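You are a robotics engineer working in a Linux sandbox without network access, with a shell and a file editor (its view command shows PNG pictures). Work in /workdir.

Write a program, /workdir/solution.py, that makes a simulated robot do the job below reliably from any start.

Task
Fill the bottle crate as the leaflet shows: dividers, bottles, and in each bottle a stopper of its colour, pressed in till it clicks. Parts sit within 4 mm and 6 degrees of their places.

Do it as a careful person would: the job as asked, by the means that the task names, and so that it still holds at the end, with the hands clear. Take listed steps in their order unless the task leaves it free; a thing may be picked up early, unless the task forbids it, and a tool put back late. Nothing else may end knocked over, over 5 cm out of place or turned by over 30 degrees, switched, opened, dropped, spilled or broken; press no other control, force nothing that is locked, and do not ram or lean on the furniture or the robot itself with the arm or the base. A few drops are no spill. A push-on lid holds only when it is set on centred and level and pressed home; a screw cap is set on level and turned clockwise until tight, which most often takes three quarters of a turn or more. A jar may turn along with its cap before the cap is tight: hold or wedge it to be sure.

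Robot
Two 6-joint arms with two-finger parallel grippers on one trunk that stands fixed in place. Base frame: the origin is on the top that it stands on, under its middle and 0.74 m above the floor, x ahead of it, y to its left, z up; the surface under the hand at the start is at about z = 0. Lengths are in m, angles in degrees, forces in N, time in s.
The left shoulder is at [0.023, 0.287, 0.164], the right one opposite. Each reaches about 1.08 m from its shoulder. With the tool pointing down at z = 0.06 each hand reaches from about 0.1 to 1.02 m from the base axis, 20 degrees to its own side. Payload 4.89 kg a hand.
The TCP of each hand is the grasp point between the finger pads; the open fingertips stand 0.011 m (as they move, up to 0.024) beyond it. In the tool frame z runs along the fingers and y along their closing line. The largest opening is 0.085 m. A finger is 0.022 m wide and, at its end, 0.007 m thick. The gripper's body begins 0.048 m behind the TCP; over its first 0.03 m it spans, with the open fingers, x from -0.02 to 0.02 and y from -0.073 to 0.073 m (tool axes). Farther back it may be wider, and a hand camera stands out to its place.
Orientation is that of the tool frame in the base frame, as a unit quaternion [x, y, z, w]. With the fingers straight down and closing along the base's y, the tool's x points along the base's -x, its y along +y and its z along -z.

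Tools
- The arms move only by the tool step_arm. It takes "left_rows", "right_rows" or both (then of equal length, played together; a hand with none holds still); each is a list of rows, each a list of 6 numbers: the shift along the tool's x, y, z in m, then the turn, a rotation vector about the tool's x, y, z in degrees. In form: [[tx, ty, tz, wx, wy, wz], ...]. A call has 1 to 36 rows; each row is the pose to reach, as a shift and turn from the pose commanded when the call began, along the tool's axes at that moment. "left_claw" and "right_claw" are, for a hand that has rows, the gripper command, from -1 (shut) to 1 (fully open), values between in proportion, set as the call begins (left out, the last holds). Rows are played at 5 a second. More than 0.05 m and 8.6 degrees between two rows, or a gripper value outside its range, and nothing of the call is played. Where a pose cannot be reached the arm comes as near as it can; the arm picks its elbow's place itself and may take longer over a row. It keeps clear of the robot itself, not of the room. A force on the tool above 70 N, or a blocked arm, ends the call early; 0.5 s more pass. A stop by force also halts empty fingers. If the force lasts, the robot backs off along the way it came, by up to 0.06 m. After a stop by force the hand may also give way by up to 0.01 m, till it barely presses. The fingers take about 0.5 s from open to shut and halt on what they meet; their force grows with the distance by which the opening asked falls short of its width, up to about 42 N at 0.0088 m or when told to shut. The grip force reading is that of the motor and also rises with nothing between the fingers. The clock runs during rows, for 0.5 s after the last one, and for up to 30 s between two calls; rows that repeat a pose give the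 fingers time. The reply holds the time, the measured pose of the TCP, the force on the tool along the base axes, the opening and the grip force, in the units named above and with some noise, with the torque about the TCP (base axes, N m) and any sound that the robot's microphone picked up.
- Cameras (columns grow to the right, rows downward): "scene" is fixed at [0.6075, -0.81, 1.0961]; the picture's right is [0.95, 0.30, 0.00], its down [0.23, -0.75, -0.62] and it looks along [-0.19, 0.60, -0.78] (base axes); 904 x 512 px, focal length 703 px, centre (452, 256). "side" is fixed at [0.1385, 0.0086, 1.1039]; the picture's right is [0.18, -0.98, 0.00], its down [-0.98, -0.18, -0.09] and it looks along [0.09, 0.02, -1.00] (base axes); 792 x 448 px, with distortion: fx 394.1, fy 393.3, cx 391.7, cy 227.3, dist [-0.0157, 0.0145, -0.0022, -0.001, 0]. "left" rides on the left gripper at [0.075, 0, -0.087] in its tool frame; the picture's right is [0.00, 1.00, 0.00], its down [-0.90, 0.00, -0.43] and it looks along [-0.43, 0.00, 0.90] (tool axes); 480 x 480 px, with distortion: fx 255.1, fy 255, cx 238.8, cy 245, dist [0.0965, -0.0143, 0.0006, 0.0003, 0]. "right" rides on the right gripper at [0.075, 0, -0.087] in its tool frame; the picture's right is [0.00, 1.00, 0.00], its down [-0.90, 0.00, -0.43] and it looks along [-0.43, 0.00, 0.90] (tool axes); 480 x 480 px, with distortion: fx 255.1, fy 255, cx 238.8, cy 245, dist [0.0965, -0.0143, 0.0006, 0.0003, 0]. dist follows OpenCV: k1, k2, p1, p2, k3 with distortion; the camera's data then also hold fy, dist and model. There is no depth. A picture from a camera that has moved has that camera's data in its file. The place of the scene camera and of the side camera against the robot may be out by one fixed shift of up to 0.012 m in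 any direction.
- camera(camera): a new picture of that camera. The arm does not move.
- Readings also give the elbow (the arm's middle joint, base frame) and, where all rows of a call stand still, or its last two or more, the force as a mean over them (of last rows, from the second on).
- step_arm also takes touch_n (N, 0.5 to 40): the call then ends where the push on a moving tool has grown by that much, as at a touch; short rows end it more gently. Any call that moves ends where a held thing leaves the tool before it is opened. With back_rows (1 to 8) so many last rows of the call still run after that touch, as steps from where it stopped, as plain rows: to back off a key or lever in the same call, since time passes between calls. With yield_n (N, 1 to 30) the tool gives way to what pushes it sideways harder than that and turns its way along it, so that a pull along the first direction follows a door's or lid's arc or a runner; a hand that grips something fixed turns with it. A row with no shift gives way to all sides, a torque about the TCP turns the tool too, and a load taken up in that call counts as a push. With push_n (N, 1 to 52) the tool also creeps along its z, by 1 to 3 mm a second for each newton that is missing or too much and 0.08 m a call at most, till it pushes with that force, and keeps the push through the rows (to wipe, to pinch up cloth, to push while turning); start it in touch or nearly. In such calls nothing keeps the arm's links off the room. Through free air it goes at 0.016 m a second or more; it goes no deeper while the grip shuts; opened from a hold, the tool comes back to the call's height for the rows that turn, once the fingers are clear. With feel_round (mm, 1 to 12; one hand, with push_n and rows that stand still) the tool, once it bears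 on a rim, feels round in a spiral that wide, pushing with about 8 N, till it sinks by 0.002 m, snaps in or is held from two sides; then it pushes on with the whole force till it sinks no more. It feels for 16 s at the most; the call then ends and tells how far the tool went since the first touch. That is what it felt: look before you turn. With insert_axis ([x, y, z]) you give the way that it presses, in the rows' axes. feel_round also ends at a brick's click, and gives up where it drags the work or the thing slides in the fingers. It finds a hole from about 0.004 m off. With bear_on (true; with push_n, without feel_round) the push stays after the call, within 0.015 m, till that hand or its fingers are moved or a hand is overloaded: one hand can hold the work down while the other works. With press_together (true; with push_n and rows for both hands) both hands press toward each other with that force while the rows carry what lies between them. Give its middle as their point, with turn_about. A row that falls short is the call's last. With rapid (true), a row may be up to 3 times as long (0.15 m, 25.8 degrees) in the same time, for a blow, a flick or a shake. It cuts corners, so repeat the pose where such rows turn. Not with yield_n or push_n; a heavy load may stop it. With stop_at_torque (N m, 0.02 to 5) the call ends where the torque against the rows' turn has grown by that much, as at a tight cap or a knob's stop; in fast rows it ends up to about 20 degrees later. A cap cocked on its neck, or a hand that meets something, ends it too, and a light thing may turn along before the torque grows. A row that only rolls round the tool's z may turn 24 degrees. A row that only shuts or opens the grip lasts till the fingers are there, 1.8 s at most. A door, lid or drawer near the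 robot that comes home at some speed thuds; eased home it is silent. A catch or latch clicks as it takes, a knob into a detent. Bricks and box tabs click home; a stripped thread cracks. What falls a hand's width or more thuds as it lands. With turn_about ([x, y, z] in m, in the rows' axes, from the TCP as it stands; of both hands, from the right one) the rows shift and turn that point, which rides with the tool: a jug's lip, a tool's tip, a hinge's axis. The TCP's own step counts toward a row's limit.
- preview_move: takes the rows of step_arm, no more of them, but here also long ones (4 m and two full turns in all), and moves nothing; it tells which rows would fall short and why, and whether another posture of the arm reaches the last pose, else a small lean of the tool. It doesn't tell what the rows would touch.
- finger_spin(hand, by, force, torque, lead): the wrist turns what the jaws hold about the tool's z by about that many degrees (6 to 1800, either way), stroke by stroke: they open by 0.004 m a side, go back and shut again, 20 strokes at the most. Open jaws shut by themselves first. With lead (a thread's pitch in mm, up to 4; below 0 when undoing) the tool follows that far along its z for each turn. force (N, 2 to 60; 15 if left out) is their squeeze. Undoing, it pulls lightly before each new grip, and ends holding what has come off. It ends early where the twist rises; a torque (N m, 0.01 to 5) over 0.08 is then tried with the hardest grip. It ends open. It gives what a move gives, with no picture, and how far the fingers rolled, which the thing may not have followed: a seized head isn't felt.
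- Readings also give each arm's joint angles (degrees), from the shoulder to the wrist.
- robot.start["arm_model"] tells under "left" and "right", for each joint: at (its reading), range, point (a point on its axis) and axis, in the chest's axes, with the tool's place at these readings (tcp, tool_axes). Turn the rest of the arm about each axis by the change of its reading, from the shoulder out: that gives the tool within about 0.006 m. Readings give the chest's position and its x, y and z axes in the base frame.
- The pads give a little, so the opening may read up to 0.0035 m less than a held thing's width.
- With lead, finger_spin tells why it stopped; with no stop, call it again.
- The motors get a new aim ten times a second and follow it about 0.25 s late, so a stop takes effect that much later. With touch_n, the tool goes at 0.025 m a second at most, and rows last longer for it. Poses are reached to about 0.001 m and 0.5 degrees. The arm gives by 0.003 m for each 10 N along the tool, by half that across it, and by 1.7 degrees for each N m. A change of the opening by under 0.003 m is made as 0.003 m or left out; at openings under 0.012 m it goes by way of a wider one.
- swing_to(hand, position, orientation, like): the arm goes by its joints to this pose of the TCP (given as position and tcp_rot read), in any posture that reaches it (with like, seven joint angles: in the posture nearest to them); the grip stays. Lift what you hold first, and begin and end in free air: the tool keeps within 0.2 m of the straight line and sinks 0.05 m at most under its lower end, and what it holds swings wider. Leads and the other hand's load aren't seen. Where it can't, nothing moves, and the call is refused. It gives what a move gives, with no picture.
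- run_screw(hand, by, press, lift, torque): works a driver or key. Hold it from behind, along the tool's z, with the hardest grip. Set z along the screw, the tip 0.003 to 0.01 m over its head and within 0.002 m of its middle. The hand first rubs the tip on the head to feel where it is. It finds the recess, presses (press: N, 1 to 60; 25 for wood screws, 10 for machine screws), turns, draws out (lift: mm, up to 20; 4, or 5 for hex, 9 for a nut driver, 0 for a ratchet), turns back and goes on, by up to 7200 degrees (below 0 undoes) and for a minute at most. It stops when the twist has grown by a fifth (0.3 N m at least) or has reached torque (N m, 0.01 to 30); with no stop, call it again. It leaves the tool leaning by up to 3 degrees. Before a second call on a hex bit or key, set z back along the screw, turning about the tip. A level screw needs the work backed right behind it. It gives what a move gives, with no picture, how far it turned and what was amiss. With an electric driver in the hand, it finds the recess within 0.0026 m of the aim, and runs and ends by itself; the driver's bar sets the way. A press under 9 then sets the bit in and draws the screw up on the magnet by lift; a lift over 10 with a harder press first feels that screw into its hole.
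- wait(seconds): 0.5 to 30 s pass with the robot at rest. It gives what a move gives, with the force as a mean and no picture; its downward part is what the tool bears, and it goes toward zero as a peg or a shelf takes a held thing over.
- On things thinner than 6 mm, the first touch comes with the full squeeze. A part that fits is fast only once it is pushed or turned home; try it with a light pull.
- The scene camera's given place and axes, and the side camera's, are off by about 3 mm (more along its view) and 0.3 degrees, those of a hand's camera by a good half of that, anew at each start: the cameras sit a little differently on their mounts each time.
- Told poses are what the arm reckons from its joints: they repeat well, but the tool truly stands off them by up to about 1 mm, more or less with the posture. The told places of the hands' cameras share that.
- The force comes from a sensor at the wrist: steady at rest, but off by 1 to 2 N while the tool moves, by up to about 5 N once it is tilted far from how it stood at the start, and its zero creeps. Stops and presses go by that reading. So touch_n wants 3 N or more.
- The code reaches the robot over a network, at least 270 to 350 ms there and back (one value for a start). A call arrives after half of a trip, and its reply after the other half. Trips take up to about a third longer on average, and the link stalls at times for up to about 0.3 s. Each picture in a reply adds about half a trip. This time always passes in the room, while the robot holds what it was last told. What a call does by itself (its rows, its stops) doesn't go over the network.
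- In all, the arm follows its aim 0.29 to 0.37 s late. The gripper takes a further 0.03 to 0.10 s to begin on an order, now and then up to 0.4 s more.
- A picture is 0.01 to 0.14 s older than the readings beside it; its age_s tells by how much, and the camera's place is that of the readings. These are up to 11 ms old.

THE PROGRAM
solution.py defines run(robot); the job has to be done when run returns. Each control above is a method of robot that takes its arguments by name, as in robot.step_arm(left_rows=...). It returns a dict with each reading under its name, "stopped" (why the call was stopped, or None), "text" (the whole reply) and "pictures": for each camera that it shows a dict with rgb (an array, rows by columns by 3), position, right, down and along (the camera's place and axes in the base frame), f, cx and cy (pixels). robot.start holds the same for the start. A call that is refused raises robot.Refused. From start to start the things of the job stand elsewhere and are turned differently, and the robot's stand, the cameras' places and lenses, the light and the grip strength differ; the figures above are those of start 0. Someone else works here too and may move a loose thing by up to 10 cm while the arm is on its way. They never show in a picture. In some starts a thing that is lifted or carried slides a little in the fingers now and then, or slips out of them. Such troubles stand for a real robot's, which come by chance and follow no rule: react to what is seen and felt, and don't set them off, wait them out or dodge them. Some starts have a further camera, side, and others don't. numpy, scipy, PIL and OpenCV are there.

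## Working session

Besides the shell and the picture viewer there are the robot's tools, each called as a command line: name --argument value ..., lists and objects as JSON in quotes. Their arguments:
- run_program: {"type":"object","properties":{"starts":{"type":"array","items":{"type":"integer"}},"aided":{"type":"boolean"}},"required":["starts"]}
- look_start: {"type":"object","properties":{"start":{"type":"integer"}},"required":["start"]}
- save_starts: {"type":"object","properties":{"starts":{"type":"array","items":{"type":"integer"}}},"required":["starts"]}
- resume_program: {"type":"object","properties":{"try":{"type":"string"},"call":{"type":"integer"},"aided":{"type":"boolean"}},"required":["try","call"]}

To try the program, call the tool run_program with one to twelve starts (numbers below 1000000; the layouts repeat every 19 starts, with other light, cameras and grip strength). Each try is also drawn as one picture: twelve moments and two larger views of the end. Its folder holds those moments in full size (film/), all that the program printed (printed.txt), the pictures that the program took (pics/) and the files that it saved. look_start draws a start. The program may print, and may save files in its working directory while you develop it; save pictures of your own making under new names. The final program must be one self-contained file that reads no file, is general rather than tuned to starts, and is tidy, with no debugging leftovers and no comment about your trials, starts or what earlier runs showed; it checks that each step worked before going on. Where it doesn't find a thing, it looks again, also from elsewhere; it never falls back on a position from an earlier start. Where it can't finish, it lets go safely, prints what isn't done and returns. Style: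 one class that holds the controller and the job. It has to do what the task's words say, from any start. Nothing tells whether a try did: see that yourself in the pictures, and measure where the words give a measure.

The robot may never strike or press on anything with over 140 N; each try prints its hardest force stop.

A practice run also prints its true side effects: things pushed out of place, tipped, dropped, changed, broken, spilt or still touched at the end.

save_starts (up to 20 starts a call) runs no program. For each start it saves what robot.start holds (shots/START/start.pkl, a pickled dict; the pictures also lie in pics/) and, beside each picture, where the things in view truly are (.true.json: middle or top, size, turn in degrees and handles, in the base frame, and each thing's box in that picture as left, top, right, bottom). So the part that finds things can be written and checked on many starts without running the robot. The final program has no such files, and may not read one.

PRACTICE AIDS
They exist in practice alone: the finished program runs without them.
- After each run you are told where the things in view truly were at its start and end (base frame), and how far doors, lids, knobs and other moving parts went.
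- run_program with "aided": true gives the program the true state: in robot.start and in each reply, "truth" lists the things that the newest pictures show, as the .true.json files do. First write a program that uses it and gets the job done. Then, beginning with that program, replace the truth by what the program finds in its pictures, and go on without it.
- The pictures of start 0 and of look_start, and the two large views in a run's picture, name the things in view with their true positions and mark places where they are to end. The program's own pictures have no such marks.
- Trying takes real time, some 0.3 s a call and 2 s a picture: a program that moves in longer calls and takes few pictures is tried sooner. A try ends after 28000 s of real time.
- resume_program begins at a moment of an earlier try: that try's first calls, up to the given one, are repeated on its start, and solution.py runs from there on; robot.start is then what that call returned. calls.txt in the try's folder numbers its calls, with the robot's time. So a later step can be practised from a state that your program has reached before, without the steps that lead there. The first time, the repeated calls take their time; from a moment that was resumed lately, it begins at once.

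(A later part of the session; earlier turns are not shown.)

```bash
cd /workdir && sed -n 1,250p src/50_job.py
```

```text
    # ------------------------------------------------------------------ handling parts

    @classmethod
    @functools.cache
    def holds_of(cls, kind):
        """The ways to hold a part, each with the tool's pose in the part's frame.

        hover: the distance from which the hand looks first. direct: whether it suits the part's seat.
        """
        def holds(width, site, past, hover, leans, direct, cost=0):
            return [SimpleNamespace(
                width=width, opening=width + 0.016, hover=hover, direct=direct and abs(lean) <= 45, cost=cost,
                tool=cls.backed_off(site @ cls.tool_pose((0, 0, 0), 0, lean), cls.fingertip(width) - past))
                for lean in leans]

        if kind == "divider":
            faces, corner = cls.pose((-0.025, 0, 0.048)), cls.pose((-0.034, 0, 0.056))
            edges = cls.pose((-0.045, 0, 0.032), 0, -90) @ cls.pose(yaw=90)
            return (holds(0.006, faces, 0.006, 0.07, (0,), True)
                    + holds(0.006, faces, 0.006, 0.07, (-15,), True, cost=0.5)
                    + holds(0.006, faces, 0.006, 0.07, (7, 20, 30, -30), True, cost=1)
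                    + holds(0.006, corner, 0.006, 0.07, (-45,), True, cost=1)
                    + holds(0.064, edges, 0.004, 0.07, (-75, -45, 0, 45, 75), False))
        if kind == "bottle":
            neck, body = cls.pose((0, 0, 0.145)), cls.pose((0, 0, 0.06))
            return (holds(0.03, neck, 0.02, 0.065, range(-45, 46, 15), True)
                    + holds(0.05, body, 0.012, 0.07, (-75, -60, 60, 75), False))
        return holds(0.03, cls.pose((0, 0, 0.022)), 0.006, 0.055, range(-165, 181, 15), True)

    @classmethod
    @functools.cache
    def turns_of(cls, kind, step=15):
        """The turns about its own axis that leave a part as it is."""
        return np.array([cls.pose(yaw=yaw) for yaw in range(0, 360, 180 if kind == "divider" else step)])

    def workable(self, poses):
        """Which tool poses do not point up and are among those that close along the most level line."""
        slant = np.abs(poses[:, 2, 1])
        return (self.tilt_of(poses) > 100) & (slant < slant.min() + 0.12)

    @staticmethod
    def target(pose, hover, around=(), cost=0, **more):
        """A pose for a part. hover: the height from which it is lowered. around: what it may touch."""
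        return SimpleNamespace(pose=pose, hover=hover, around=around, cost=cost, **more)

    def placings(self, hand, load, targets):
        """The ways to bring a load down on one of the targets, as options."""
        options, turns = [], self.turns_of(load.thing.kind)
        for target in targets:
            poses = target.pose @ turns @ np.linalg.inv(load.grip)
            usable = self.workable(poses)
            if not usable.any():
                continue
            heights = np.linspace(target.hover, 0, 4)
            tracks = np.array([[self.raised(pose, height) for height in heights] for pose in poses[usable]])
            if load.thing.kind == "divider":
                for track in tracks:
                    track[0, :3, 3] += self.apply(self.pose(yaw=self.yaw_of(track[0])), (0.012, -0.015, 0))
            costs = self.rate(hand, tracks, opening=load.hold.opening, load=load, ignore=target.around)
            options += [self.option(hand, track, cost, ignore=target.around, target=target, turn=turn)
                        for track, cost, turn in zip(tracks, costs + target.cost, turns[usable])]
        return options

    def grasps(self, part, targets, direct=False):
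        """The ways to take a part that also let it be brought to one of the targets, as options."""
        options, ignore = [], [part, *self.things_under(part)]
        for hand, hold in itertools.product(self.HANDS, self.holds_of(part.kind)):
            poses = part.pose @ self.turns_of(part.kind) @ hold.tool
            poses = poses[self.workable(poses)]
            if direct and not hold.direct or not len(poses):
                continue
            tracks = np.array([self.grasp_track(part, hold, pose) for pose in poses])
            costs = self.rate(hand, tracks, opening=hold.opening, ignore=ignore) + hold.cost
            rise = tracks[:, -1, 2, 3] - poses[:, 2, 3]
            costs += np.where(rise < 0.007, 150 * rise, np.inf)
            if np.isinf(costs).all():
                continue
            load = SimpleNamespace(thing=part, hold=hold, grip=np.linalg.inv(hold.tool))
            for placing in sorted(self.placings(hand, load, targets), key=lambda o: o.cost)[:1]:
                options += [self.option(hand, track, cost, hold.opening, ignore, placing.track[0],
                                        part=part, hold=hold)
                            for track, cost in zip(tracks, costs + placing.cost) if np.isfinite(cost)]
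        return options

    def things_under(self, part):
        """The wooden things whose tops are no higher than the part's lowest point."""
        return [thing for thing in self.things if thing.kind in ("rack", "block", "crate")
                and getattr(self, thing.kind.upper())[2] < self.bottom_of(part) + 0.005]

    def grasp_track(self, part, hold, grasp):
        """Hover, half way, lifted and grasp. The grasp is raised until the fingers clear the ground."""
        spheres = self.gripper_spheres(hold.width)
        lowest = np.min(self.apply(grasp, spheres[:, :3])[:, 2] - spheres[:, 3])
        grasp = self.raised(grasp, max(self.bottom_of(part) + 0.0015 - lowest, 0))
        return np.array([self.backed_off(grasp, hold.hover), self.backed_off(grasp, hold.hover / 2),
                         self.raised(grasp, 0.025), grasp])

    def allowing_for_lag(self, hand, goal):
        """The pose to command so that the tool, which stands a little off its aim, gets to a goal."""
        return self.pose((self.aim[hand] - self.measured(hand))[:3, 3] * (1, 1, 0)) @ goal

    def pick(self, option, spots):
        """Looks at the part that the hand has come to, takes it and lifts it. Does nothing if the
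        part rests otherwise than the grasp was planned for.

        spots: where it is to be set down, if it is not to go to its seat.
        """
        hand, part, hold = option.hand, option.part, option.hold
        if not self.measure(part, self.look(hand)):
            self.doubt(part)
        poses = part.pose @ self.turns_of(part.kind, 1) @ hold.tool
        nearest = np.argmin(np.abs(poses - option.track[-1]).sum(axis=(1, 2)))
        track = self.grasp_track(part, hold, poses[nearest])
        joints = self.joints_for(hand, track)
        gaps = self.clearance(hand, joints, hold.opening, ignore=option.ignore, other=None)
        shift = self.offset(option.track[-1], track[-1])
        if np.linalg.norm(shift[:3]) > 0.012 or np.linalg.norm(shift[3:]) > 15 or gaps.min() < 0.002:
            return
        self.move(hand, self.backed_off(track[-1], hold.hover * 0.7))
        if self.feel(hand, self.allowing_for_lag(hand, track[-1]), 0.005, 5) > 0.003:
            raise RuntimeError(f"the fingers met something on their way to the {part.kind}")
        self.set_fingers(hand, 0)
        if abs(self.opening(hand) - hold.width) > 0.0035:
            raise RuntimeError(f"the fingers did not close on the {part.kind}")
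        lift = max(self.ground_under(self.middle_of(part)) - self.bottom_of(part), 0) + 0.02
        back = [self.target(part.pose, lift + 0.02, self.known("rack"))] * bool(self.tilt_of(part.pose) < 2)
        self.held[hand] = SimpleNamespace(thing=part, hold=hold, grip=np.linalg.solve(track[-1], part.pose),
                                          spots=spots or back, tries=0 if spots else 3, place=None)
        part.clues, part.packed, part.askew = [], False, False
        self.move(hand, self.raised(self.aim[hand], lift), stride=0.015)

    def doubt(self, thing):
        """A thing did not show in a close view: the second time, it is taken off the map."""
        thing.misses += 1
        if thing.misses > 1 and not thing.packed:
            self.forget(thing)
        raise RuntimeError(f"the {thing.kind} does not show where it should be")

    def release(self, hand, pose):
        """Lets go of a part that has come to rest at a pose, draws back and looks that it stays."""
        load, self.held[hand] = self.held[hand], None
        load.thing.pose = pose
        load.thing.askew = bool(load.thing.kind == "divider" and self.tilt_of(pose) > 30)
        self.set_fingers(hand, load.hold.opening)
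        self.move(hand, self.backed_off(self.aim[hand], load.hold.hover))
        if not self.measure(load.thing, self.look(hand)) and not load.thing.packed:
            self.lose(hand, load, "did not stay as it was set down")

    def stands_for(self, part):
        """The places where a part can be set down, as lists of targets, the most useful ones first."""
        if part.kind == "divider":
            return [self.spots_near(part, self.pose()), self.spots_in_crate()]
        return [self.spots_near(part, rest) for rest in self.resting_poses(part.kind)[:3]]

    def spots_in_crate(self):
        """A divider cannot be righted in one grip. On end against the crate's wall, it can be taken anew."""
        crate, on_end = self.crate(), self.resting_poses("divider")[-1]
        feet = [self.pose((self.CELL_PITCH / 2, side * 0.042, self.CRATE_FLOOR), side * 90, 9)
                for side in (-1, 1)]
        return [self.target(crate.pose @ foot @ self.pose(yaw=yaw) @ on_end, 0.09, [crate])
                for foot in feet for yaw in (-90, 90)]

    def openness(self, part):
        """How good a place each cell of the table is for a part: free, well seen and within reach."""
        room = self.room_at(self.cells, [part])
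        from_feet = np.minimum(*(np.linalg.norm(self.cells - foot, axis=-1) for foot in self.foot.values()))
        low, high = self.table_edges
        inner = np.all((self.cells[..., :2] > low + 0.1) & (self.cells[..., :2] < high - 0.15), axis=-1)
        worth = (np.minimum(room, 0.14) + np.minimum(from_feet, 0.3) - self.unseen / 5
                 - 0.2 * np.linalg.norm((self.cells - part.pose[:3, 3])[..., :2], axis=-1))
        return np.where(inner & (room > 0.05), worth, -np.inf)

    def spots_near(self, part, rest):
        """Free places on the table on which a part can be left in a resting pose, as targets."""
        worth, targets = self.openness(part), []
        round_about = part.kind != "divider" and abs(rest[2, 2]) > 0.99
        for rank in range(5):
            cell = self.cells[np.unravel_index(np.argmax(worth), worth.shape)]
            worth[np.linalg.norm(self.cells - cell, axis=-1) < 0.11] = -np.inf
            targets += [self.target(self.pose((*cell[:2], 0), yaw) @ rest, 0.04, cost=0.2 * rank)
                        for yaw in range(0, 360, 360 if round_about else 45)]
        return targets

    def put_down(self, hand):
        """Sets the held part down where it is meant to go, or else in any way that it can."""
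        load = self.held[hand]
        for spots in (load.spots, *self.stands_for(load.thing)):
            option = self.go_to_best(self.placings(hand, load, spots))
            if option:
                break
        else:
            self.feel(hand, self.raised(self.aim[hand], -0.005 - self.bottom_of(load.thing)), 0.005, 4)
            self.held[hand] = None
            self.set_fingers(hand, load.hold.opening)
            self.move(hand, self.backed_off(self.aim[hand], load.hold.hover))
            self.lose(hand, load, "had to be let go where it was")
        self.measure_load(hand, self.look(hand))
        place = option.target.pose @ option.turn
        goal = place @ np.linalg.inv(load.grip)
        self.move(hand, self.raised(goal, option.target.hover - 0.015))
        self.feel(hand, self.raised(goal, -0.006), 0.002, 4)
        self.release(hand, place)

    def drag(self, part):
        """Draws a part that lies too close to something toward the open, under the shut fingertips."""
        ignore, spheres = [part, *self.things_under(part)], self.part_spheres(part)
        centres = self.apply(part.pose, spheres[:, :3])
        shifts = np.array([self.pose(yaw=yaw)[:3, 0] for yaw in range(0, 360, 20)]) * 0.05
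        rooms = np.array([self.room_at(centres + share * shifts[:, None], ignore) - spheres[:, 3]
                          for share in (0.2, 0.5, 1)])
        goal = self.spots_near(part, self.pose())[0].pose[:3, 3]
        costs = 2 * np.linalg.norm(self.middle_of(part) + shifts - goal, axis=1)
        costs -= 20 * np.minimum(rooms.min(axis=2), 0.03).sum(axis=0)
        top = (*self.middle_of(part)[:2], np.max(centres[:, 2] + spheres[:, 3]))
        poses = [self.backed_off(self.tool_pose(top, yaw, lean), self.fingertip(0))
                 for yaw in range(0, 360, 20) for lean in (-20, 0, 20)]
        options = []
        for hand, index in itertools.product(self.HANDS, np.argsort(costs)[:4]):
            shift = self.pose(shifts[index])
            tracks = np.array([[self.raised(pose, 0.04), pose, shift @ pose] for pose in poses])
            options += [self.option(hand, track, cost + costs[index], 0, ignore)
                        for track, cost in zip(tracks, self.rate(hand, tracks, opening=0, ignore=ignore))]
        option = self.go_to_best(options)
        if option is None:
            return
        hand, (_, touch, end) = option.hand, option.track
        if self.feel(hand, self.raised(touch, self.middle_of(part)[2] - top[2]), 0.002, 3):
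            end = self.pose((end - touch)[:3, 3]) @ self.aim[hand]
            self.play(hand, self.between(self.aim[hand], end, np.linspace(0, 1, 20)), push_n=4)
        self.move(hand, self.raised(self.aim[hand], 0.06), opening=0.05)
        self.look(hand)

    # ------------------------------------------------------------------ the job

    def seats(self):
        """The leaflet's steps. The crate's x runs from left to right, as the robot sees it.

        entry: how deep the part goes into its seat.
        """
        pitch, floor = self.CELL_PITCH, self.CRATE_FLOOR
        seats = [SimpleNamespace(kind="divider", colour=None, pose=self.pose((x, 0, floor), 90), entry=0.062)
                 for x in (-pitch / 2, pitch / 2)]
        for kind, height, entry in (("bottle", floor, 0.064), ("stopper", floor + self.STOPPER_SEAT, 0.014)):
            seats += [SimpleNamespace(kind=kind, colour=colour, entry=entry,
                                      pose=self.pose((column * pitch, y, height)))
                      for column, colour in enumerate(self.COLUMNS, -1) for y in (pitch / 2, -pitch / 2)]
        return seats

    def crate(self):
```

```bash
cd /workdir && sed -n 251,480p src/50_job.py; cat src/90_run.py
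```

```text
        return max(self.need("crate"), key=lambda thing: thing.quality)

    def occupant(self, seat, kind=None):
        """The part that sits in a seat, or the one of another kind in the same cell."""
        place = self.crate().pose @ seat.pose
        for thing in self.known(kind or seat.kind, seat.colour):
            if thing.packed and np.linalg.norm(self.offset(place, thing.pose)[:2]) < 0.02:
                return thing
        return None

    def target_for(self, seat):
        """Where a seat is now; base is the thing that takes the part."""
        crate = self.crate()
        if seat.kind == "stopper":
            bottle = self.occupant(seat, "bottle")
            if bottle is None:
                raise RuntimeError("the stopper's bottle is not in its cell")
            mouth = self.raised(bottle.pose, self.STOPPER_SEAT)
            return self.target(mouth, seat.entry + 0.05, [bottle], base=bottle)
        dividers = [thing for thing in self.known("divider") if thing.packed]
        return self.target(crate.pose @ seat.pose, seat.entry + 0.03, [crate, *dividers], base=crate)

    def fetch(self, seat):
        """Picks up a part for a seat, or else something that has to be set down anew first."""
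        parts = self.need(seat.kind, seat.colour, lambda thing: not thing.packed)
        for options, spots in self.plans(parts, self.target_for(seat)):
            option = self.go_to_best(options)
            if option:
                return self.pick(option, spots)
        for part in parts:
            if part.kind == "stopper" or self.bottom_of(part) + 0.03 > self.middle_of(part)[2]:
                self.drag(part)
            self.forget(part)
        raise RuntimeError(f"no {seat.kind} can be reached")

    def plans(self, parts, target):
        """Grasps to try, each with the spots where the thing is then set down, if it is."""
        direct = [self.grasps(part, [target], direct=True) for part in parts]
        for options in sorted(filter(None, direct), key=lambda options: min(o.cost for o in options)):
            yield options, []
        for thing, spots, handy in self.detours(parts):
            if self.grasps(thing, spots):
                spots = [spot for spot in spots if not handy or self.suits(thing, spot, target)]
                yield self.grasps(thing, spots), spots

    def suits(self, part, spot, target):
        """Whether a part could be taken straight to its target from a spot."""
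        now, part.pose = part.pose, spot.pose
        options = self.grasps(part, [target], direct=True)
        part.pose = now
        return bool(options)

    def detours(self, parts):
        """Things to set down elsewhere, each with the spots for it and whether these have to be handy
        for the seat: a part that has to be turned upright, or a bottle that stands in the way."""
        upset = [part for part in parts if self.tilt_of(part.pose) > 30]
        yield from ((part, spots, True) for part in upset for spots in self.stands_for(part))
        centres = np.array([*self.foot.values(), *(part.pose[:3, 3] for part in parts)])
        distances = {t.serial: np.linalg.norm(centres - t.pose[:3, 3], axis=1).min() for t in self.things}
        for bottle in sorted(self.known("bottle"), key=lambda t: distances[t.serial]):
            if not bottle.packed and bottle not in parts and distances[bottle.serial] < 0.15:
                yield bottle, self.spots_near(bottle, self.pose()), False
        upright = [part for part in parts if part not in upset]
        yield from ((part, spots, True) for part in upright for spots in self.stands_for(part))
        yield from ((part, spots, False) for part in upset for spots in self.stands_for(part))

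    def way_in(self, load, goal, entry):
        """The tool's poses from just above a seat into its mouth.

        A divider goes in corner first and bears on that groove's end, so that the other corner fits.
        """
        if load.thing.kind != "divider":
            return [self.raised(goal, entry + height) for height in (0.006, -0.008)]
        side = np.sign(np.linalg.inv(load.grip)[0, 3])
        corner = load.grip @ self.pose((side * self.DIVIDER[0] / 2, 0, 0.005))
        return [self.raised(goal, entry + height) @ corner @ self.pose((side * push, 0, 0), 0, side * tilt)
                @ np.linalg.inv(corner)
                for height, push, tilt in ((0.006, -0.002, 6), (-0.005, -0.002, 6), (-0.005, 0.001, 6),
                                           (-0.005, 0.001, 0), (-0.011, 0.0007, 0))]

    def lower_into(self, hand, goal, entry):
        """Lowers the held part by touch; where it lands on the rim, it tries beside that spot.

        Returns how far above its seat the part has stopped.
        """
        load = self.held[hand]
        self.move(hand, self.raised(self.way_in(load, goal, entry)[0], 0.002), stride=0.015)
        goal = self.allowing_for_lag(hand, goal)
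        level = self.pose(yaw=self.yaw_of(goal))[:3, :3]
        snug = load.thing.kind == "divider"
        for x, y in self.ACROSS_GROOVE if snug else self.ROUND_MOUTH:
            beside = self.pose(level @ (x, y, 0) / 1000) @ goal
            start, *way = self.way_in(load, beside, entry)
            if x or y:
                self.move(hand, start)
            if self.feel(hand, way, 0.001, 4) < 0.002:
                break
        else:
            return entry
        end = self.raised(way[-1], beside[2, 3] - way[-1][2, 3])
        for height, stride, touch in ((0.005, 0.003, 20 if snug else 5), (-0.005, 0.001, 5)):
            short = height + self.feel(hand, self.raised(end, height), stride, touch)
            if short > height + 0.001:
                break
        return short

    def insert(self, hand, seat):
        """Brings the held part over its seat, lines it up by sight and lowers it in."""
        load, target = self.held[hand], self.target_for(seat)
        load.tries -= 1
        load.place = None
        option = self.go_to_best(self.placings(hand, load, [target]))
        if option is None:
            raise RuntimeError(f"no free way to the {seat.kind}'s seat")
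        view = self.look(hand)
        if not self.measure(target.base, view):
            self.doubt(target.base)
        self.measure_load(hand, view)
        place = self.target_for(seat).pose @ option.turn
        goal = place @ np.linalg.inv(load.grip)
        if np.linalg.norm(self.offset(option.track[-1], goal)[:3]) > 0.012:
            load.tries += 1
            return
        load.place, clicks = place, self.clicks
        short = self.lower_into(hand, goal, seat.entry)
        if short > (0.012 if seat.kind == "divider" else 0.006):
            raise RuntimeError(f"the {seat.kind} stopped {short * 1000:.0f} mm above its seat")
        load.thing.packed, load.thing.clicked = True, self.clicks > clicks
        self.release(hand, place)

    def press_home(self, stopper):
        """Presses a stopper with the shut fingertips, harder and harder until it clicks."""
        above = (*stopper.pose[:2, 3], self.CRATE_FLOOR + self.STOPPER_SEAT + 0.03 + self.fingertip(0))
        tracks = np.array([[self.raised(self.tool_pose(above, yaw), height) for height in (0.02, 0)]
                           for yaw in range(0, 360, 15)])
        options = [self.option(hand, track, cost, 0, [stopper]) for hand in self.HANDS
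                   for track, cost in zip(tracks, self.rate(hand, tracks, opening=0.02, ignore=[stopper]))]
        option = self.go_to_best(options)
        if option is None:
            raise RuntimeError("no free way to press the stopper")
        hand, clicks = option.hand, self.clicks
        if self.feel(hand, self.raised(option.track[-1], -0.008), 0.003, 4) < 0.002:
            self.forget(stopper)
            raise RuntimeError("there is no stopper in the bottle")
        for force in (12, 22, 32, 42, 52):
            if self.clicks == clicks:
                self.play(hand, [self.aim[hand]] * 8, push_n=force)
        self.move(hand, self.raised(option.track[-1], 0.04))
        stopper.clicked = self.clicks > clicks
        if not stopper.clicked:
            raise RuntimeError("the stopper did not click")

    def recover(self):
        """After trouble: empty fingers open, a hand that is down among things rises, and what has
        fallen is looked for."""
        if self.last_pose is not None:
            hand, start = self.last_pose
            self.failed_poses.append(self.last_pose)
            self.last_pose = None
            if not self.held[hand] and self.opening(hand) < 0.07:
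                self.set_fingers(hand, self.opening(hand) + 0.014)
            if np.linalg.norm(self.offset(self.aim[hand], start)[:3]) < 0.12:
                self.move(hand, self.raised(self.aim[hand], max(start[2, 3] - self.aim[hand][2, 3], 0)))
        if self.lost:
            (hand, load), self.lost = self.lost, None
            self.robot.wait(seconds=2)
            if load.place is not None:
                load.thing.pose, load.thing.packed = load.place, True
                self.things.append(load.thing)
                if not self.measure(load.thing, self.look(hand)):
                    self.forget(load.thing)
            self.explore(self.all_found)

    def advance(self, seat):
        """Takes the next action toward filling a seat. Returns whether it is filled."""
        if not self.surveyed:
            self.survey()
        hand = next((hand for hand in self.HANDS if self.held[hand]), None)
        part = None if hand else self.occupant(seat)
        if hand and self.held[hand].tries:
            self.insert(hand, seat)
        elif hand:
            self.put_down(hand)
        elif part is None:
            self.fetch(seat)
        elif seat.kind == "stopper" and not part.clicked:
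            self.press_home(part)
        else:
            return True
        return False

    def complete(self, seat):
        """Works on one step until it is done. Returns whether it is."""
        self.failed_poses, troubled, troubles = [], False, 0
        for _ in range(40):
            try:
                if troubled:
                    self.recover()
                troubled = False
                if self.advance(seat):
                    return True
            except Exception as trouble:
                troubled, troubles = True, troubles + 1
                print(f"Trying again: {trouble}.")
                if troubles > 12:
                    break
        return False

    def withdraw(self):
        """Sets down what is still held and takes both hands up, clear of everything."""
        for hand in self.HANDS:
            try:
                self.recover()
                if self.held[hand]:
                    self.put_down(hand)
                poses = self.skeleton(hand, self.rest_postures(hand)[:6])[0]
                self.go_to_best([self.option(hand, pose[None], rank) for rank, pose in enumerate(poses)])
            except Exception as trouble:
                print(f"The {hand} hand could not be withdrawn: {trouble}.")

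    def run(self):
        left = list(itertools.dropwhile(self.complete, self.seats()))
        self.withdraw()
        names = [" ".join(filter(None, (seat.colour, seat.kind))) for seat in left]
        print("Not done: " + ", ".join(names) + "." if left else "The crate is filled.")


def run(robot):
    CrateFiller(robot).run()
```

```bash
cd /workdir && cat src/35_fit.py src/40_survey.py
```

```text
    # ------------------------------------------------------------------ measuring things by their edges

    @classmethod
    @functools.cache
    def edges_of(cls, kind):
        """Convex pieces whose outlines show as edges: the solid ones, and flat ones that face up."""
        if kind == "bottle":
            rings = cls.BOTTLE_NECK[-1:], cls.BOTTLE_MOUTH, cls.BOTTLE_BODY[-1:]
            return ([cls.lathe(cls.BOTTLE_BODY), cls.lathe(cls.BOTTLE_NECK[1:])],
                    [cls.lathe(ring) for ring in rings])
        if kind == "stopper":
            return ([cls.lathe(cls.STOPPER_HEAD), cls.lathe(cls.STOPPER_SHANK)],
                    [cls.lathe(cls.STOPPER_HEAD[-1:])])
        if kind == "pads":
            return [], [np.array([(-z, side * y, 0.011) for y in cls.PAD_Y for z in cls.PAD_Z])
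                        for side in (-1, 1)]
        size = getattr(cls, kind.upper())
        tops = [size, size - (2 * cls.CRATE_WALL, 2 * cls.CRATE_WALL, 0)]
        return [cls.box(size)], [cls.box(top, low=1) for top in tops[:1 + (kind == "crate")]]

    def edge_points(self, view, thing):
        """Points on the edges of a thing that the view shows, and the picture's normal at each."""
        eye = view.lens[:3, 3]
        solids, flats = ([self.apply(thing.pose, piece) for piece in pieces]
                         for pieces in self.edges_of(thing.kind))
        solids.sort(key=lambda piece: np.linalg.norm(piece.mean(axis=0) - eye))
        flats = [piece for piece in flats if self.unit(eye - piece[0]) @ thing.pose[:3, 2] > 0.15]
        points, normals = [], []
        for index, piece in enumerate(flats + solids):
            local = (piece - eye) @ view.lens[:3, :3]
            flat = np.float32(local[:, :2] / np.maximum(local[:, 2:], 0.002))
            hull = cv2.convexHull(flat * 100, returnPoints=False).ravel()
            loop = piece[np.r_[hull, hull[0]]]
            way = np.r_[0, np.cumsum(np.linalg.norm(np.diff(loop, axis=0), axis=1))]
            marks = np.arange(0, way[-1], np.linalg.norm(piece.mean(axis=0) - eye) / 160)
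            here, before, after = (np.transpose([np.interp(marks + step, way, axis, period=way[-1])
                                                 for axis in loop.T]) for step in (0, -0.0008, 0.0008))
            pixels = self.project(view, here)
            first = self.unit(pixels - self.project(view, before))
            second = self.unit(self.project(view, after) - pixels)
            hidden = ~view.free
            if index >= len(flats):
                hidden = hidden | self.paint(view, flats[:1] + solids[:index - len(flats)])
            clear = cv2.erode(np.uint8(~hidden), np.ones((5, 5)), borderValue=0)
            shown = (self.sample(clear, pixels[None])[0] > 0.99) & (np.sum(first * second, 1) > 0.9)
            points.append(here[shown])
            normals.append(self.unit(first + second)[shown] @ [[0, -1], [1, 0]])
        points, normals = np.concatenate(points), np.concatenate(normals)
        sight = eye - points
        shares = np.linspace(0, 0.8, 40)[:, None, None]
        shown = self.room_at(points + shares * sight, [thing]).min(axis=0) > 0.001
        return points[shown], normals[shown]

    def edge_strength(self, view, pixels, normals, offsets):
        """How fast the colour changes across each edge point, at each offset along its normal."""
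        grid = pixels[:, None] + offsets[:, None] * normals[:, None]
        along = normals[:, None, ::-1] * (1, -1)
        image = cv2.GaussianBlur(np.float32(view.rgb), (0, 0), 0.7)
        colours = np.mean([self.sample(image, grid + step * along) for step in (-1, 0, 1)], axis=0)
        change = np.gradient(colours, offsets, axis=1)
        change -= 0.6 * change.mean(axis=2, keepdims=True)
        return np.linalg.norm(change, axis=2) / (10 + np.sqrt(colours.mean(axis=(1, 2))))[:, None]

    def fit(self, view, thing, frame, spread):
        """Moves a thing until its edges lie on those in a view. Returns the share that do.

        spread: how far it may be off, as shifts along and turns about the axes of frame.
        """
        def pose_at(steps):
            return self.displaced(frame, steps * spread) @ relative

        relative, steps, share = np.linalg.solve(frame, thing.pose), np.zeros(6), 0
        offsets = np.arange(-20, 20.1, 0.25)
        for search in (True, False, False):
            points, normals = self.edge_points(view, thing)
            if len(points) < 20:
                return 0
            pixels, own = self.project(view, points), self.apply(np.linalg.inv(thing.pose), points)
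            slopes = np.transpose([np.sum((self.project(view, self.apply(pose_at(steps + nudge), own))
                                           - pixels) * normals, axis=1) for nudge in np.eye(6) / 50]) * 50
            weights = np.sum(slopes * np.linalg.solve(slopes.T @ slopes + np.eye(6), slopes.T).T, axis=1)
            weights = np.sqrt(weights / weights.mean())
            strength = self.edge_strength(view, pixels, normals, offsets)
            change = self.best_change(strength, offsets, slopes, weights) if search else np.zeros(6)
            for width in (1.2, 0.8, 0.8) if search else (0.8, 0.6, 0.6):
                gaps, firmness = self.nearest_edges(strength, offsets, slopes @ change)
                trust = weights * firmness / (1 + (gaps / width) ** 2) ** 2
                change += np.linalg.solve(slopes.T * trust @ slopes + np.eye(6),
                                          slopes.T @ (trust * gaps) - steps - change)
            steps += change
            thing.pose = pose_at(steps)
            share = np.average(firmness * np.exp(-gaps ** 2 / 2), weights=weights)
        return share

    @staticmethod
    def nearest_edges(strength, offsets, expected):
        """For each point the way to the nearest clear edge, and from 0 to 1 how clear that is."""
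        left, middle, right = strength[:, :-2], strength[:, 1:-1], strength[:, 2:]
        apart = offsets[1:-1] - expected[:, None]
        firmness = middle ** 2 / (middle ** 2 + 0.12 ** 2) * ((middle > left) & (middle >= right))
        pick = np.arange(len(expected)), np.argmax(firmness * np.exp(-apart ** 2 / 4), axis=1)
        fine = (right - left)[pick] / np.maximum((4 * middle - 2 * left - 2 * right)[pick], 1e-6)
        return apart[pick] + np.clip(fine, -0.5, 0.5) * (offsets[1] - offsets[0]), firmness[pick]

    def best_change(self, strength, offsets, slopes, weights):
        """The change of pose, in spreads, that puts the most points on edges: a narrowing search."""
        sharp = strength - ndimage.uniform_filter1d(strength, 33, axis=1) / 2
        worth = sharp / (np.abs(sharp) + 0.2) * weights[:, None] / len(weights)
        best = np.zeros((1, 6))
        for blur, scatter in zip((6, 5, 4, 3, 2, 2, 1), 0.62 ** np.arange(7)):
            smooth = ndimage.gaussian_filter1d(worth, blur, axis=1)
            tries = np.resize(best, (1500, 6))
            fresh = self.random.normal(size=tries.shape) * scatter
            tries = np.r_[best, tries + fresh * (self.random.uniform(size=tries.shape) < 0.7)]
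            columns = np.int32(np.clip((tries @ slopes.T - offsets[0]) * 4 + 0.5, 0, len(offsets) - 1))
            scores = smooth[np.arange(len(smooth)), columns].sum(axis=1) - 0.004 * np.sum(tries ** 2, 1)
            best = tries[np.argsort(-scores)[:25]]
        return best[0]

    def calibrate(self, view):
        """Finds how a camera truly sits on its hand, from the pads of the open fingers."""
        placed = view.tool @ self.pose(pitch=90)
        pads = SimpleNamespace(kind="pads", pose=placed)
        bare = SimpleNamespace(**{**vars(view), "free": np.ones_like(view.free)})
        share = self.fit(bare, pads, view.tool, (0.003, 0.002, 0.003, 0, 0, 0.2))
        if share > self.mount_trust[view.hand]:
            self.mount_trust[view.hand] = share
            lens = placed @ np.linalg.solve(pads.pose, view.lens)
            self.mount[view.hand] = np.linalg.solve(view.tool, lens)
            vars(view).update(vars(self.view_from(view.hand, self.joints(view.hand), view.tool)))

    def rests_near(self, view, thing):
        """The ways in which a part may rest on a level top with its middle on the same line of sight."""
        eye, middle = view.lens[:3, 3], self.middle_of(thing)
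        own = self.apply(np.linalg.inv(thing.pose), middle)
        rests = self.resting_poses(thing.kind, self.ground_under(middle) * (middle[2] > 0.027))
        if thing.kind == "stopper":
            poses = [self.pose(yaw=self.yaw_of(thing.pose) + yaw) @ rest for rest in rests
                     for yaw in (range(0, 360, 30) if 1 < self.tilt_of(rest) < 179 else [0])]
        else:
            turns = self.turns_of(thing.kind, 3)
            poses = np.concatenate([self.pose(yaw=yaw) @ rest @ turns
                                    for rest in rests for yaw in range(0, 360, 2)])
            poses = [poses[np.argmax(np.sum(poses[:, :3, :3] * thing.pose[:3, :3], axis=(1, 2)))]]
        for pose in poses:
            at = self.apply(pose, own)
            pose[:2, 3] += (eye + (middle - eye) * (at[2] - eye[2]) / (middle[2] - eye[2]) - at)[:2]
        return poses

    def measure(self, thing, view):
        """Finds a thing's exact pose in a close view. Returns whether it shows there."""
        if thing not in self.things:
            return False
        before, loose_stopper = thing.pose, thing.kind == "stopper" and not thing.packed
        rise = 0.0015 * (thing.kind == "crate" or thing.packed and thing.kind != "bottle")
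        level = np.array([0.004, 0.004, rise, 0, 0, 12 if loose_stopper else 3])
        starts = [(pose, level) for pose in (self.rests_near(view, thing) if loose_stopper or thing.askew
                                             else [before])]
        if thing.askew:
            starts.append((before, np.repeat([0.003, 2.5], 3)))
        shares, poses = [], []
        for start, spread in starts:
            thing.pose = start
            shares.append(self.fit(view, thing, self.pose(self.middle_of(thing)), spread))
            poses.append(self.raised(thing.pose, (start[2, 3] - thing.pose[2, 3]) * (spread is level)))
        best = 0
        if len(starts) > 1:
            clues = [self.clues(view, thing)] + [clue for _, clue in thing.clues]
            support = self.support(thing, np.array(poses), clues)
            freedom = np.array([spread is not level for _, spread in starts])
            best = np.argmax(shares + 0.6 * support / max(support.max(), 1) - 0.08 * freedom)
        thing.measured = shares[best] > (0.65 if thing.kind == "divider" else 0.48)
        thing.pose, thing.misses = (poses[best], 0) if thing.measured else (before, thing.misses)
        self.follow_crate()
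        return thing.measured

    def measure_load(self, hand, view):
        """Finds how the held part sits in the fingers: it may have slid down and turned in them.

        The further a guess is from how the part was taken, the better it has to fit.
        """
        load, best = self.held[hand], 0.5
        pivot = self.pose(self.apply(view.tool, (0, 0, 0.012)), self.yaw_of(view.tool))
        across, turn = (0.0008, 2) if load.thing.kind == "stopper" else (0.002, 4)
        firm, loose = (across, 0.001, 0.0012, 0.4, 0.5, 0.4), (across, 0.001, 0.003, 0.4, turn, 0.4)
        taken = view.tool @ load.grip
        guesses = (0, firm, 0), (0, loose, 0.04), (0.009, loose, 0.1), (0.018, loose, 0.1)
        for slide, spread, handicap in guesses:
            load.thing.pose = self.raised(taken, -slide)
            share = self.fit(view, load.thing, pivot, spread) - handicap
            if share > best:
                best, load.grip = share, np.linalg.solve(view.tool, load.thing.pose)
        load.thing.pose = view.tool @ load.grip

    # ------------------------------------------------------------------ looking round

    def new_thing(self, kind, colour):
        return SimpleNamespace(serial=next(self.serial), kind=kind, colour=colour, pose=None,
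                               quality=0, clues=[], misses=0, measured=False, askew=False,
                               packed=False, clicked=False)

    def forget(self, thing):
        """Drops a thing from the map; the table round its last place wants a new look."""
        self.things = [other for other in self.things if other is not thing]
        self.unseen = np.maximum(self.unseen, self.surroundings(thing))

    def surroundings(self, thing):
        distance = np.linalg.norm(self.cells[..., :2] - self.middle_of(thing)[:2], axis=-1)
        return 4 * np.exp(-(distance / 0.15) ** 2)

    @staticmethod
    def vague(thing):
        """One view does not tell the pose of a thing that lies askew."""
        return thing.askew and not thing.measured and len(thing.clues) < 3

    def known(self, kind, colour=None):
        return [thing for thing in self.things
                if thing.kind == kind and colour in (None, thing.colour) and not self.vague(thing)]

    def has_fallen(self, thing):
        """Whether a part of this sort is missing and may have come to rest anyhow."""
        sort = thing.kind, thing.colour
        return sort in self.fallen and len(self.known(*sort)) < 2

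    def loads(self):
        return [load.thing for load in self.held.values() if load]

    def follow_crate(self):
        """Keeps the crate's x axis pointing as before; if it has been moved, so have its contents."""
        for crate in sorted(self.known("crate"), key=lambda thing: thing.quality)[-1:]:
            if crate.pose[:3, 0] @ self.crate_frame[:3, 0] < 0:
                crate.pose = crate.pose @ self.pose(yaw=180)
            change = self.offset(self.crate_frame, crate.pose)
            if np.linalg.norm(change[:2]) + abs(change[5]) / 600 > 0.007:
                for thing in self.things:
                    if thing.packed:
                        thing.pose = crate.pose @ np.linalg.solve(self.crate_frame, thing.pose)
            elif not crate.measured:
                continue
            self.crate_frame = crate.pose

    def coverage(self, view):
        """How well a view shows each cell of the table, from 0 to 1."""
        tall = self.shapes_of(t for t in self.things if t.kind in ("bottle", "crate", "leaflet"))
        shown = self.sample(view.free & ~self.paint(view, tall), self.project(view, self.cells))
        sideways = np.linalg.norm(self.cells[..., :2] - view.lens[:2, 3], axis=-1)
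        return shown * np.clip((0.55 - sideways) / 0.25, 0, 1)

    def chart(self, view):
        """Notes where the table's top shows. Walls may stand right behind its far and left edges."""
        pixels = self.project(view, self.cells)
        near = np.linalg.norm(self.cells[..., :2] - view.lens[:2, 3], axis=-1) < 0.55
        shown = self.sample(view.free, pixels) * near
        self.table_votes += [shown * self.sample(view.maps["table"], pixels), shown]
        top = self.table_votes[0] > 0.6 * self.table_votes[1] + 0.1
        xs, ys = self.cells[top.sum(axis=1) >= 8, 0, 0], self.cells[0, top.sum(axis=0) >= 8, 1]
        if len(xs) and len(ys):
            self.table_edges = np.array([(xs.min(), ys.min()), (xs.max(), ys.max())]) + [[-0.03], [0.03]]
            self.walls = np.maximum(self.walls, self.table_edges[1] - 0.02)
        rays = self.rays[view.hand] @ view.lens[:3, :3].T
        ground = view.lens[:2, 3] - view.lens[2, 3] * rays[..., :2] / np.minimum(rays[..., 2:], -0.01)
        view.over_table = np.all((ground > self.table_edges[0]) & (ground < self.table_edges[1]), axis=2)

    def look(self, hand):
        """Takes a picture and brings the map up to date with it."""
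        picture = self.robot.camera(camera=hand)["pictures"][hand]
        tool = self.lens_pose(picture) @ np.linalg.inv(self.told_mount[hand])
        view = self.view_from(hand, self.joints(hand), tool)
        view.rgb = picture["rgb"]
        if self.opening(hand) > self.FULL_OPENING - 0.001 and self.mount_trust[hand] < 0.85:
            self.calibrate(view)
        if self.held[hand]:
            self.held[hand].thing.pose = tool @ self.held[hand].grip
        self.study(view)
        self.unseen *= 1 - 0.8 * self.coverage(view)
        return view

    def viewpoints(self):
        """Poses high over the table, each with the cells that it would show."""
        options = []
        for hand in self.HANDS:
            if self.held[hand]:
                continue
            poses = np.array([self.tool_pose((x, y, 0.37), yaw, 20) for x in (0.2, 0.33, 0.46, 0.59)
                              for y in np.arange(-0.6, 0.7, 0.15) for yaw in (-70, 0, 70)])
            costs = self.rate(hand, poses[:, None])
            for pose, cost in zip(poses[np.isfinite(costs)], costs[np.isfinite(costs)]):
                shows = self.coverage(self.view_from(hand, self.joints_for(hand, pose)[0], pose))
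                options.append(self.option(hand, pose[None], 0, self.FULL_OPENING, effort=cost, shows=shows))
        return options

    def explore(self, found, rest=np.inf):
        """Looks where least has been seen, until found() holds and no view adds more than rest (m^2)."""
        options = []
        for count in range(16):
            if count % 4 == 0:
                options = self.viewpoints()
            vague = list(filter(self.vague, self.things))
            wanted = self.unseen + sum(map(self.surroundings, vague))
            wanted *= self.room_at(self.cells, vague) > 0
            wanted *= np.where(np.all(self.cells[..., :2] < self.walls, axis=-1), 1, 0.3)
            for option in options:
                option.cost = -np.sum(wanted * option.shows) * 0.02 ** 2 / (1 + 0.3 * option.effort)
            if found() and -min((o.cost for o in options), default=0) < rest:
                break
            taken = self.go_to_best(options)
            if taken is None:
                break
            options = [option for option in options if option is not taken]
            self.unseen *= 1 - 0.5 * taken.shows
            self.look(taken.hand)
            for thing in vague:
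                thing.misses += 1
                if thing.misses > 4 and thing in self.things and self.vague(thing):
                    self.things.remove(thing)
        return found()

    def need(self, kind, colour=None, fits=lambda thing: True):
        """The known things of a kind; the table is searched if there is none."""
        def matches():
            return [t for t in self.known(kind, colour) if fits(t)]

        if not matches():
            self.unseen = np.maximum(self.unseen, 0.5)
            self.fallen |= {(kind, colour)} & set(self.PARTS)
            if not self.explore(matches):
                raise RuntimeError(f"no {colour + ' ' if colour else ''}{kind} can be seen")
        return matches()

    def survey(self):
        """Maps the table. The shoulders are low enough to knock a bottle over, so they do not swing
        forward until all bottles have been seen."""
        ranges = {hand: self.joint_range[hand].copy() for hand in self.HANDS}
        for hand in self.HANDS:
            pan = self.posture(hand)[0]
            self.joint_range[hand][:, 0] = pan - 4, pan + 4 if pan < -30 else ranges[hand][1, 0]
        try:
            for hand in self.HANDS:
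                pan, roll = self.posture(hand)[[0, 5]]
                postures = [(pan, lift, 80 - lift, 60, 90, turn) for lift in (-12, -20) for turn in (0, roll)]
                self.go_to_best([self.option(hand, pose[None], rank)
                                 for rank, pose in enumerate(self.skeleton(hand, postures)[0])])
                self.look(hand)
            self.explore(lambda: len(self.known("bottle")) >= 6)
        finally:
            self.joint_range = ranges
        self.explore(self.all_found, rest=0.025)
        self.surveyed = True

    def all_found(self):
        return (bool(self.known("crate") and self.known("leaflet"))
                and all(len(self.known(*part)) >= 2 for part in self.PARTS))
```

```bash
cd /workdir && export OMP_NUM_THREADS=1; cat t_reach.py; cat t_load.py | head -60; ./story runs/023_start23 "" 600 | tail -80 | cut -c1-220
```

```text
import sys
from data import *
path,idx,serial=sys.argv[1],int(sys.argv[2]),int(sys.argv[3])
d=job(path); c=filler(d)
for sh in d['shots'][:6]: v=mkview(c,sh); c.classify(v); c.chart(v)
sh=d['shots'][idx]; v=restore(c,sh); print(sh['tag'],c.walls)
for x in c.things: print(x.serial,x.kind,x.colour,x.pose[:3,3].round(3),round(c.yaw_of(x.pose)),round(c.tilt_of(x.pose)),x.packed) if not x.packed else 0
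print([ (t['centre'],t['yaw']) for t in alltruth(d) if t['name']=='leaflet'][:1])
part=[x for x in c.things if x.serial==serial][0]; print('axis',part.pose[:3,2].round(2))
for hand in c.HANDS:
  for hold in c.holds_of(part.kind):
    poses=part.pose@c.turns_of(part.kind)@hold.tool; poses=poses[c.workable(poses)]
    for p in poses:
        if c.tilt_of(p)<130: continue
        tr=c.grasp_track(part,hold,p); q=c.joints_for(hand,tr); g=c.clearance(hand,q,hold.opening,ignore=[part],other=None).min()
        who=[f'{x.kind}{x.serial}' for x in c.things if x is not part and c.clearance(hand,q,hold.opening,ignore=[part,x],other=None).min()>g+1e-4]
        print(hand,'lean %.0f'%(180-c.tilt_of(p)),'z',p[:2,2].round(1),'x',p[:2,0].round(1),'gap %.3f'%g,who,'rise %.4f'%(tr[-1,2,3]-p[2,3]))
from data import *; from t_fit import truth_of; import sys
np.set_printoptions(suppress=True,linewidth=200,precision=1)
rows=[]
for r in sys.argv[2:]:
    d=job(r); c=filler(d); last=None
    for k,sh in enumerate(d['shots']):
        if sh['caller'][-2]=='insert' and sh['tag'].startswith(sys.argv[1]) and last=='pick':
            v=restore(c,sh); L=c.held[v.hand]; b=L.grip.copy(); e0,t=truth_of(c,sh,L.thing); c.measure_load(v.hand,v); e,t=truth_of(c,sh,L.thing)
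            dt=c.tilt_of(L.thing.pose)-t['tilt']; rows.append([*e0,*e,dt])
            if abs(dt)>1.3 or np.abs(e).max()>3.5 or np.abs(e0).max()>3.5 or v.share>v.shares[0]+.006: print(r[5:],k,v.shares,'before',e0,'after',e,'tilt %.1f'%c.tilt_of(L.thing.pose),t['tilt'])
        last=sh['caller'][-2]
print(sys.argv[1],len(rows),'rms before/after/tilt',np.sqrt(np.mean(np.square(rows),0)))
stopper cream:  Prs0 ins !stopper slipped. Pls15 ins press => True
stopper cream:  DRAG !no stopper can be reached. DRAG !no stopper can be reached. DRAG !no stopper can be reached. DRAG !no stopper can be reached. DRAG !no stopper can be reached. DRAG !no stopper can be reached. DRAG !
END t 1092.3 cpu 119
```

```bash
cd /workdir && export OMP_NUM_THREADS=1; python3 t_reach.py runs/023_start23 36 716 2>&1 | cut -c1-200 | head -70; ls runs/023_start23; ls runs/023_start23/pics | sed -n 30,45p
```

```text
stopper cream [-0.062, 0.031] [0.73 0.59]
8 crate None [ 0.308 -0.06   0.   ] -90 0 False
24 stopper red [ 0.123 -0.058  0.   ] -123 0 False
38 block None [ 0.264 -0.334 -0.   ] -90 0 False
66 stopper red [ 0.405 -0.376 -0.   ] -156 0 False
68 stopper green [ 0.149 -0.324  0.   ] -125 0 False
130 leaflet None [0.613 0.133 0.   ] -89 0 False
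197 rack None [ 0.514 -0.232  0.   ] -31 0 False
716 stopper cream [ 0.489 -0.045  0.015] 10 90 False
69 stopper green [ 0.373 -0.238 -0.   ] 92 0 False
[([0.619, 0.125, 0.133], -89.0)]
axis [0.99 0.17 0.  ]
left lean 45 z [0.7 0.1] x [-0.7 -0.1] gap -0.053 ['bottle15'] rise 0.0000
left lean 30 z [0.5 0.1] x [-0.9 -0.1] gap -0.018 ['bottle27'] rise 0.0000
left lean 15 z [0.3 0. ] x [-1.  -0.2] gap 0.001 ['leaflet130'] rise 0.0000
left lean 0 z [0. 0.] x [-1.  -0.2] gap 0.000 ['leaflet130'] rise 0.0000
left lean 15 z [-0.3 -0. ] x [-1.  -0.2] gap -0.013 ['leaflet130'] rise 0.0000
left lean 30 z [-0.5 -0.1] x [-0.9 -0.1] gap -0.024 ['leaflet130'] rise 0.0000
left lean 45 z [-0.7 -0.1] x [-0.7 -0.1] gap -0.060 [] rise 0.0000
left lean 45 z [-0.7 -0.1] x [0.7 0.1] gap -0.060 [] rise 0.0000
left lean 30 z [-0.5 -0.1] x [0.9 0.1] gap -0.021 ['leaflet130'] rise 0.0000
left lean 15 z [-0.3 -0. ] x [1.  0.2] gap -0.024 ['leaflet130'] rise 0.0000
left lean 0 z [ 0. -0.] x [1.  0.2] gap -0.009 ['leaflet130'] rise 0.0000
left lean 15 z [0.3 0. ] x [1.  0.2] gap 0.001 ['leaflet130'] rise 0.0000
left lean 30 z [0.5 0.1] x [0.9 0.1] gap -0.015 ['stopper166'] rise 0.0000
left lean 45 z [0.7 0.1] x [0.7 0.1] gap -0.053 ['bottle15'] rise 0.0000
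right lean 45 z [0.7 0.1] x [-0.7 -0.1] gap -0.054 ['bottle4'] rise 0.0000
right lean 30 z [0.5 0.1] x [-0.9 -0.1] gap -0.030 ['bottle4'] rise 0.0000
right lean 15 z [0.3 0. ] x [-1.  -0.2] gap 0.001 ['leaflet130'] rise 0.0000
right lean 0 z [0. 0.] x [-1.  -0.2] gap 0.000 ['leaflet130'] rise 0.0000
right lean 15 z [-0.3 -0. ] x [-1.  -0.2] gap -0.013 ['leaflet130'] rise 0.0000
right lean 30 z [-0.5 -0.1] x [-0.9 -0.1] gap -0.024 ['leaflet130'] rise 0.0000
right lean 45 z [-0.7 -0.1] x [-0.7 -0.1] gap -0.060 [] rise 0.0000
right lean 45 z [-0.7 -0.1] x [0.7 0.1] gap -0.060 [] rise 0.0000
right lean 30 z [-0.5 -0.1] x [0.9 0.1] gap -0.021 ['leaflet130'] rise 0.0000
right lean 15 z [-0.3 -0. ] x [1.  0.2] gap -0.024 ['leaflet130'] rise 0.0000
right lean 0 z [ 0. -0.] x [1.  0.2] gap -0.009 ['leaflet130'] rise 0.0000
right lean 15 z [0.3 0. ] x [1.  0.2] gap 0.001 ['leaflet130'] rise 0.0000
right lean 30 z [0.5 0.1] x [0.9 0.1] gap -0.030 ['bottle4'] rise 0.0000
right lean 45 z [0.7 0.1] x [0.7 0.1] gap -0.054 ['bottle4'] rise 0.0000
calls.txt
film
film.png
log.txt
pics
printed.txt
shots.pkl
solution.py
055_right.png
058_right.json
058_right.png
067_right.json
067_right.png
078_right.json
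078_right.png
082_right.json
082_right.png
090_right.json
090_right.png
099_right.json
099_right.png
106_right.json
106_right.png
115_right.json
```

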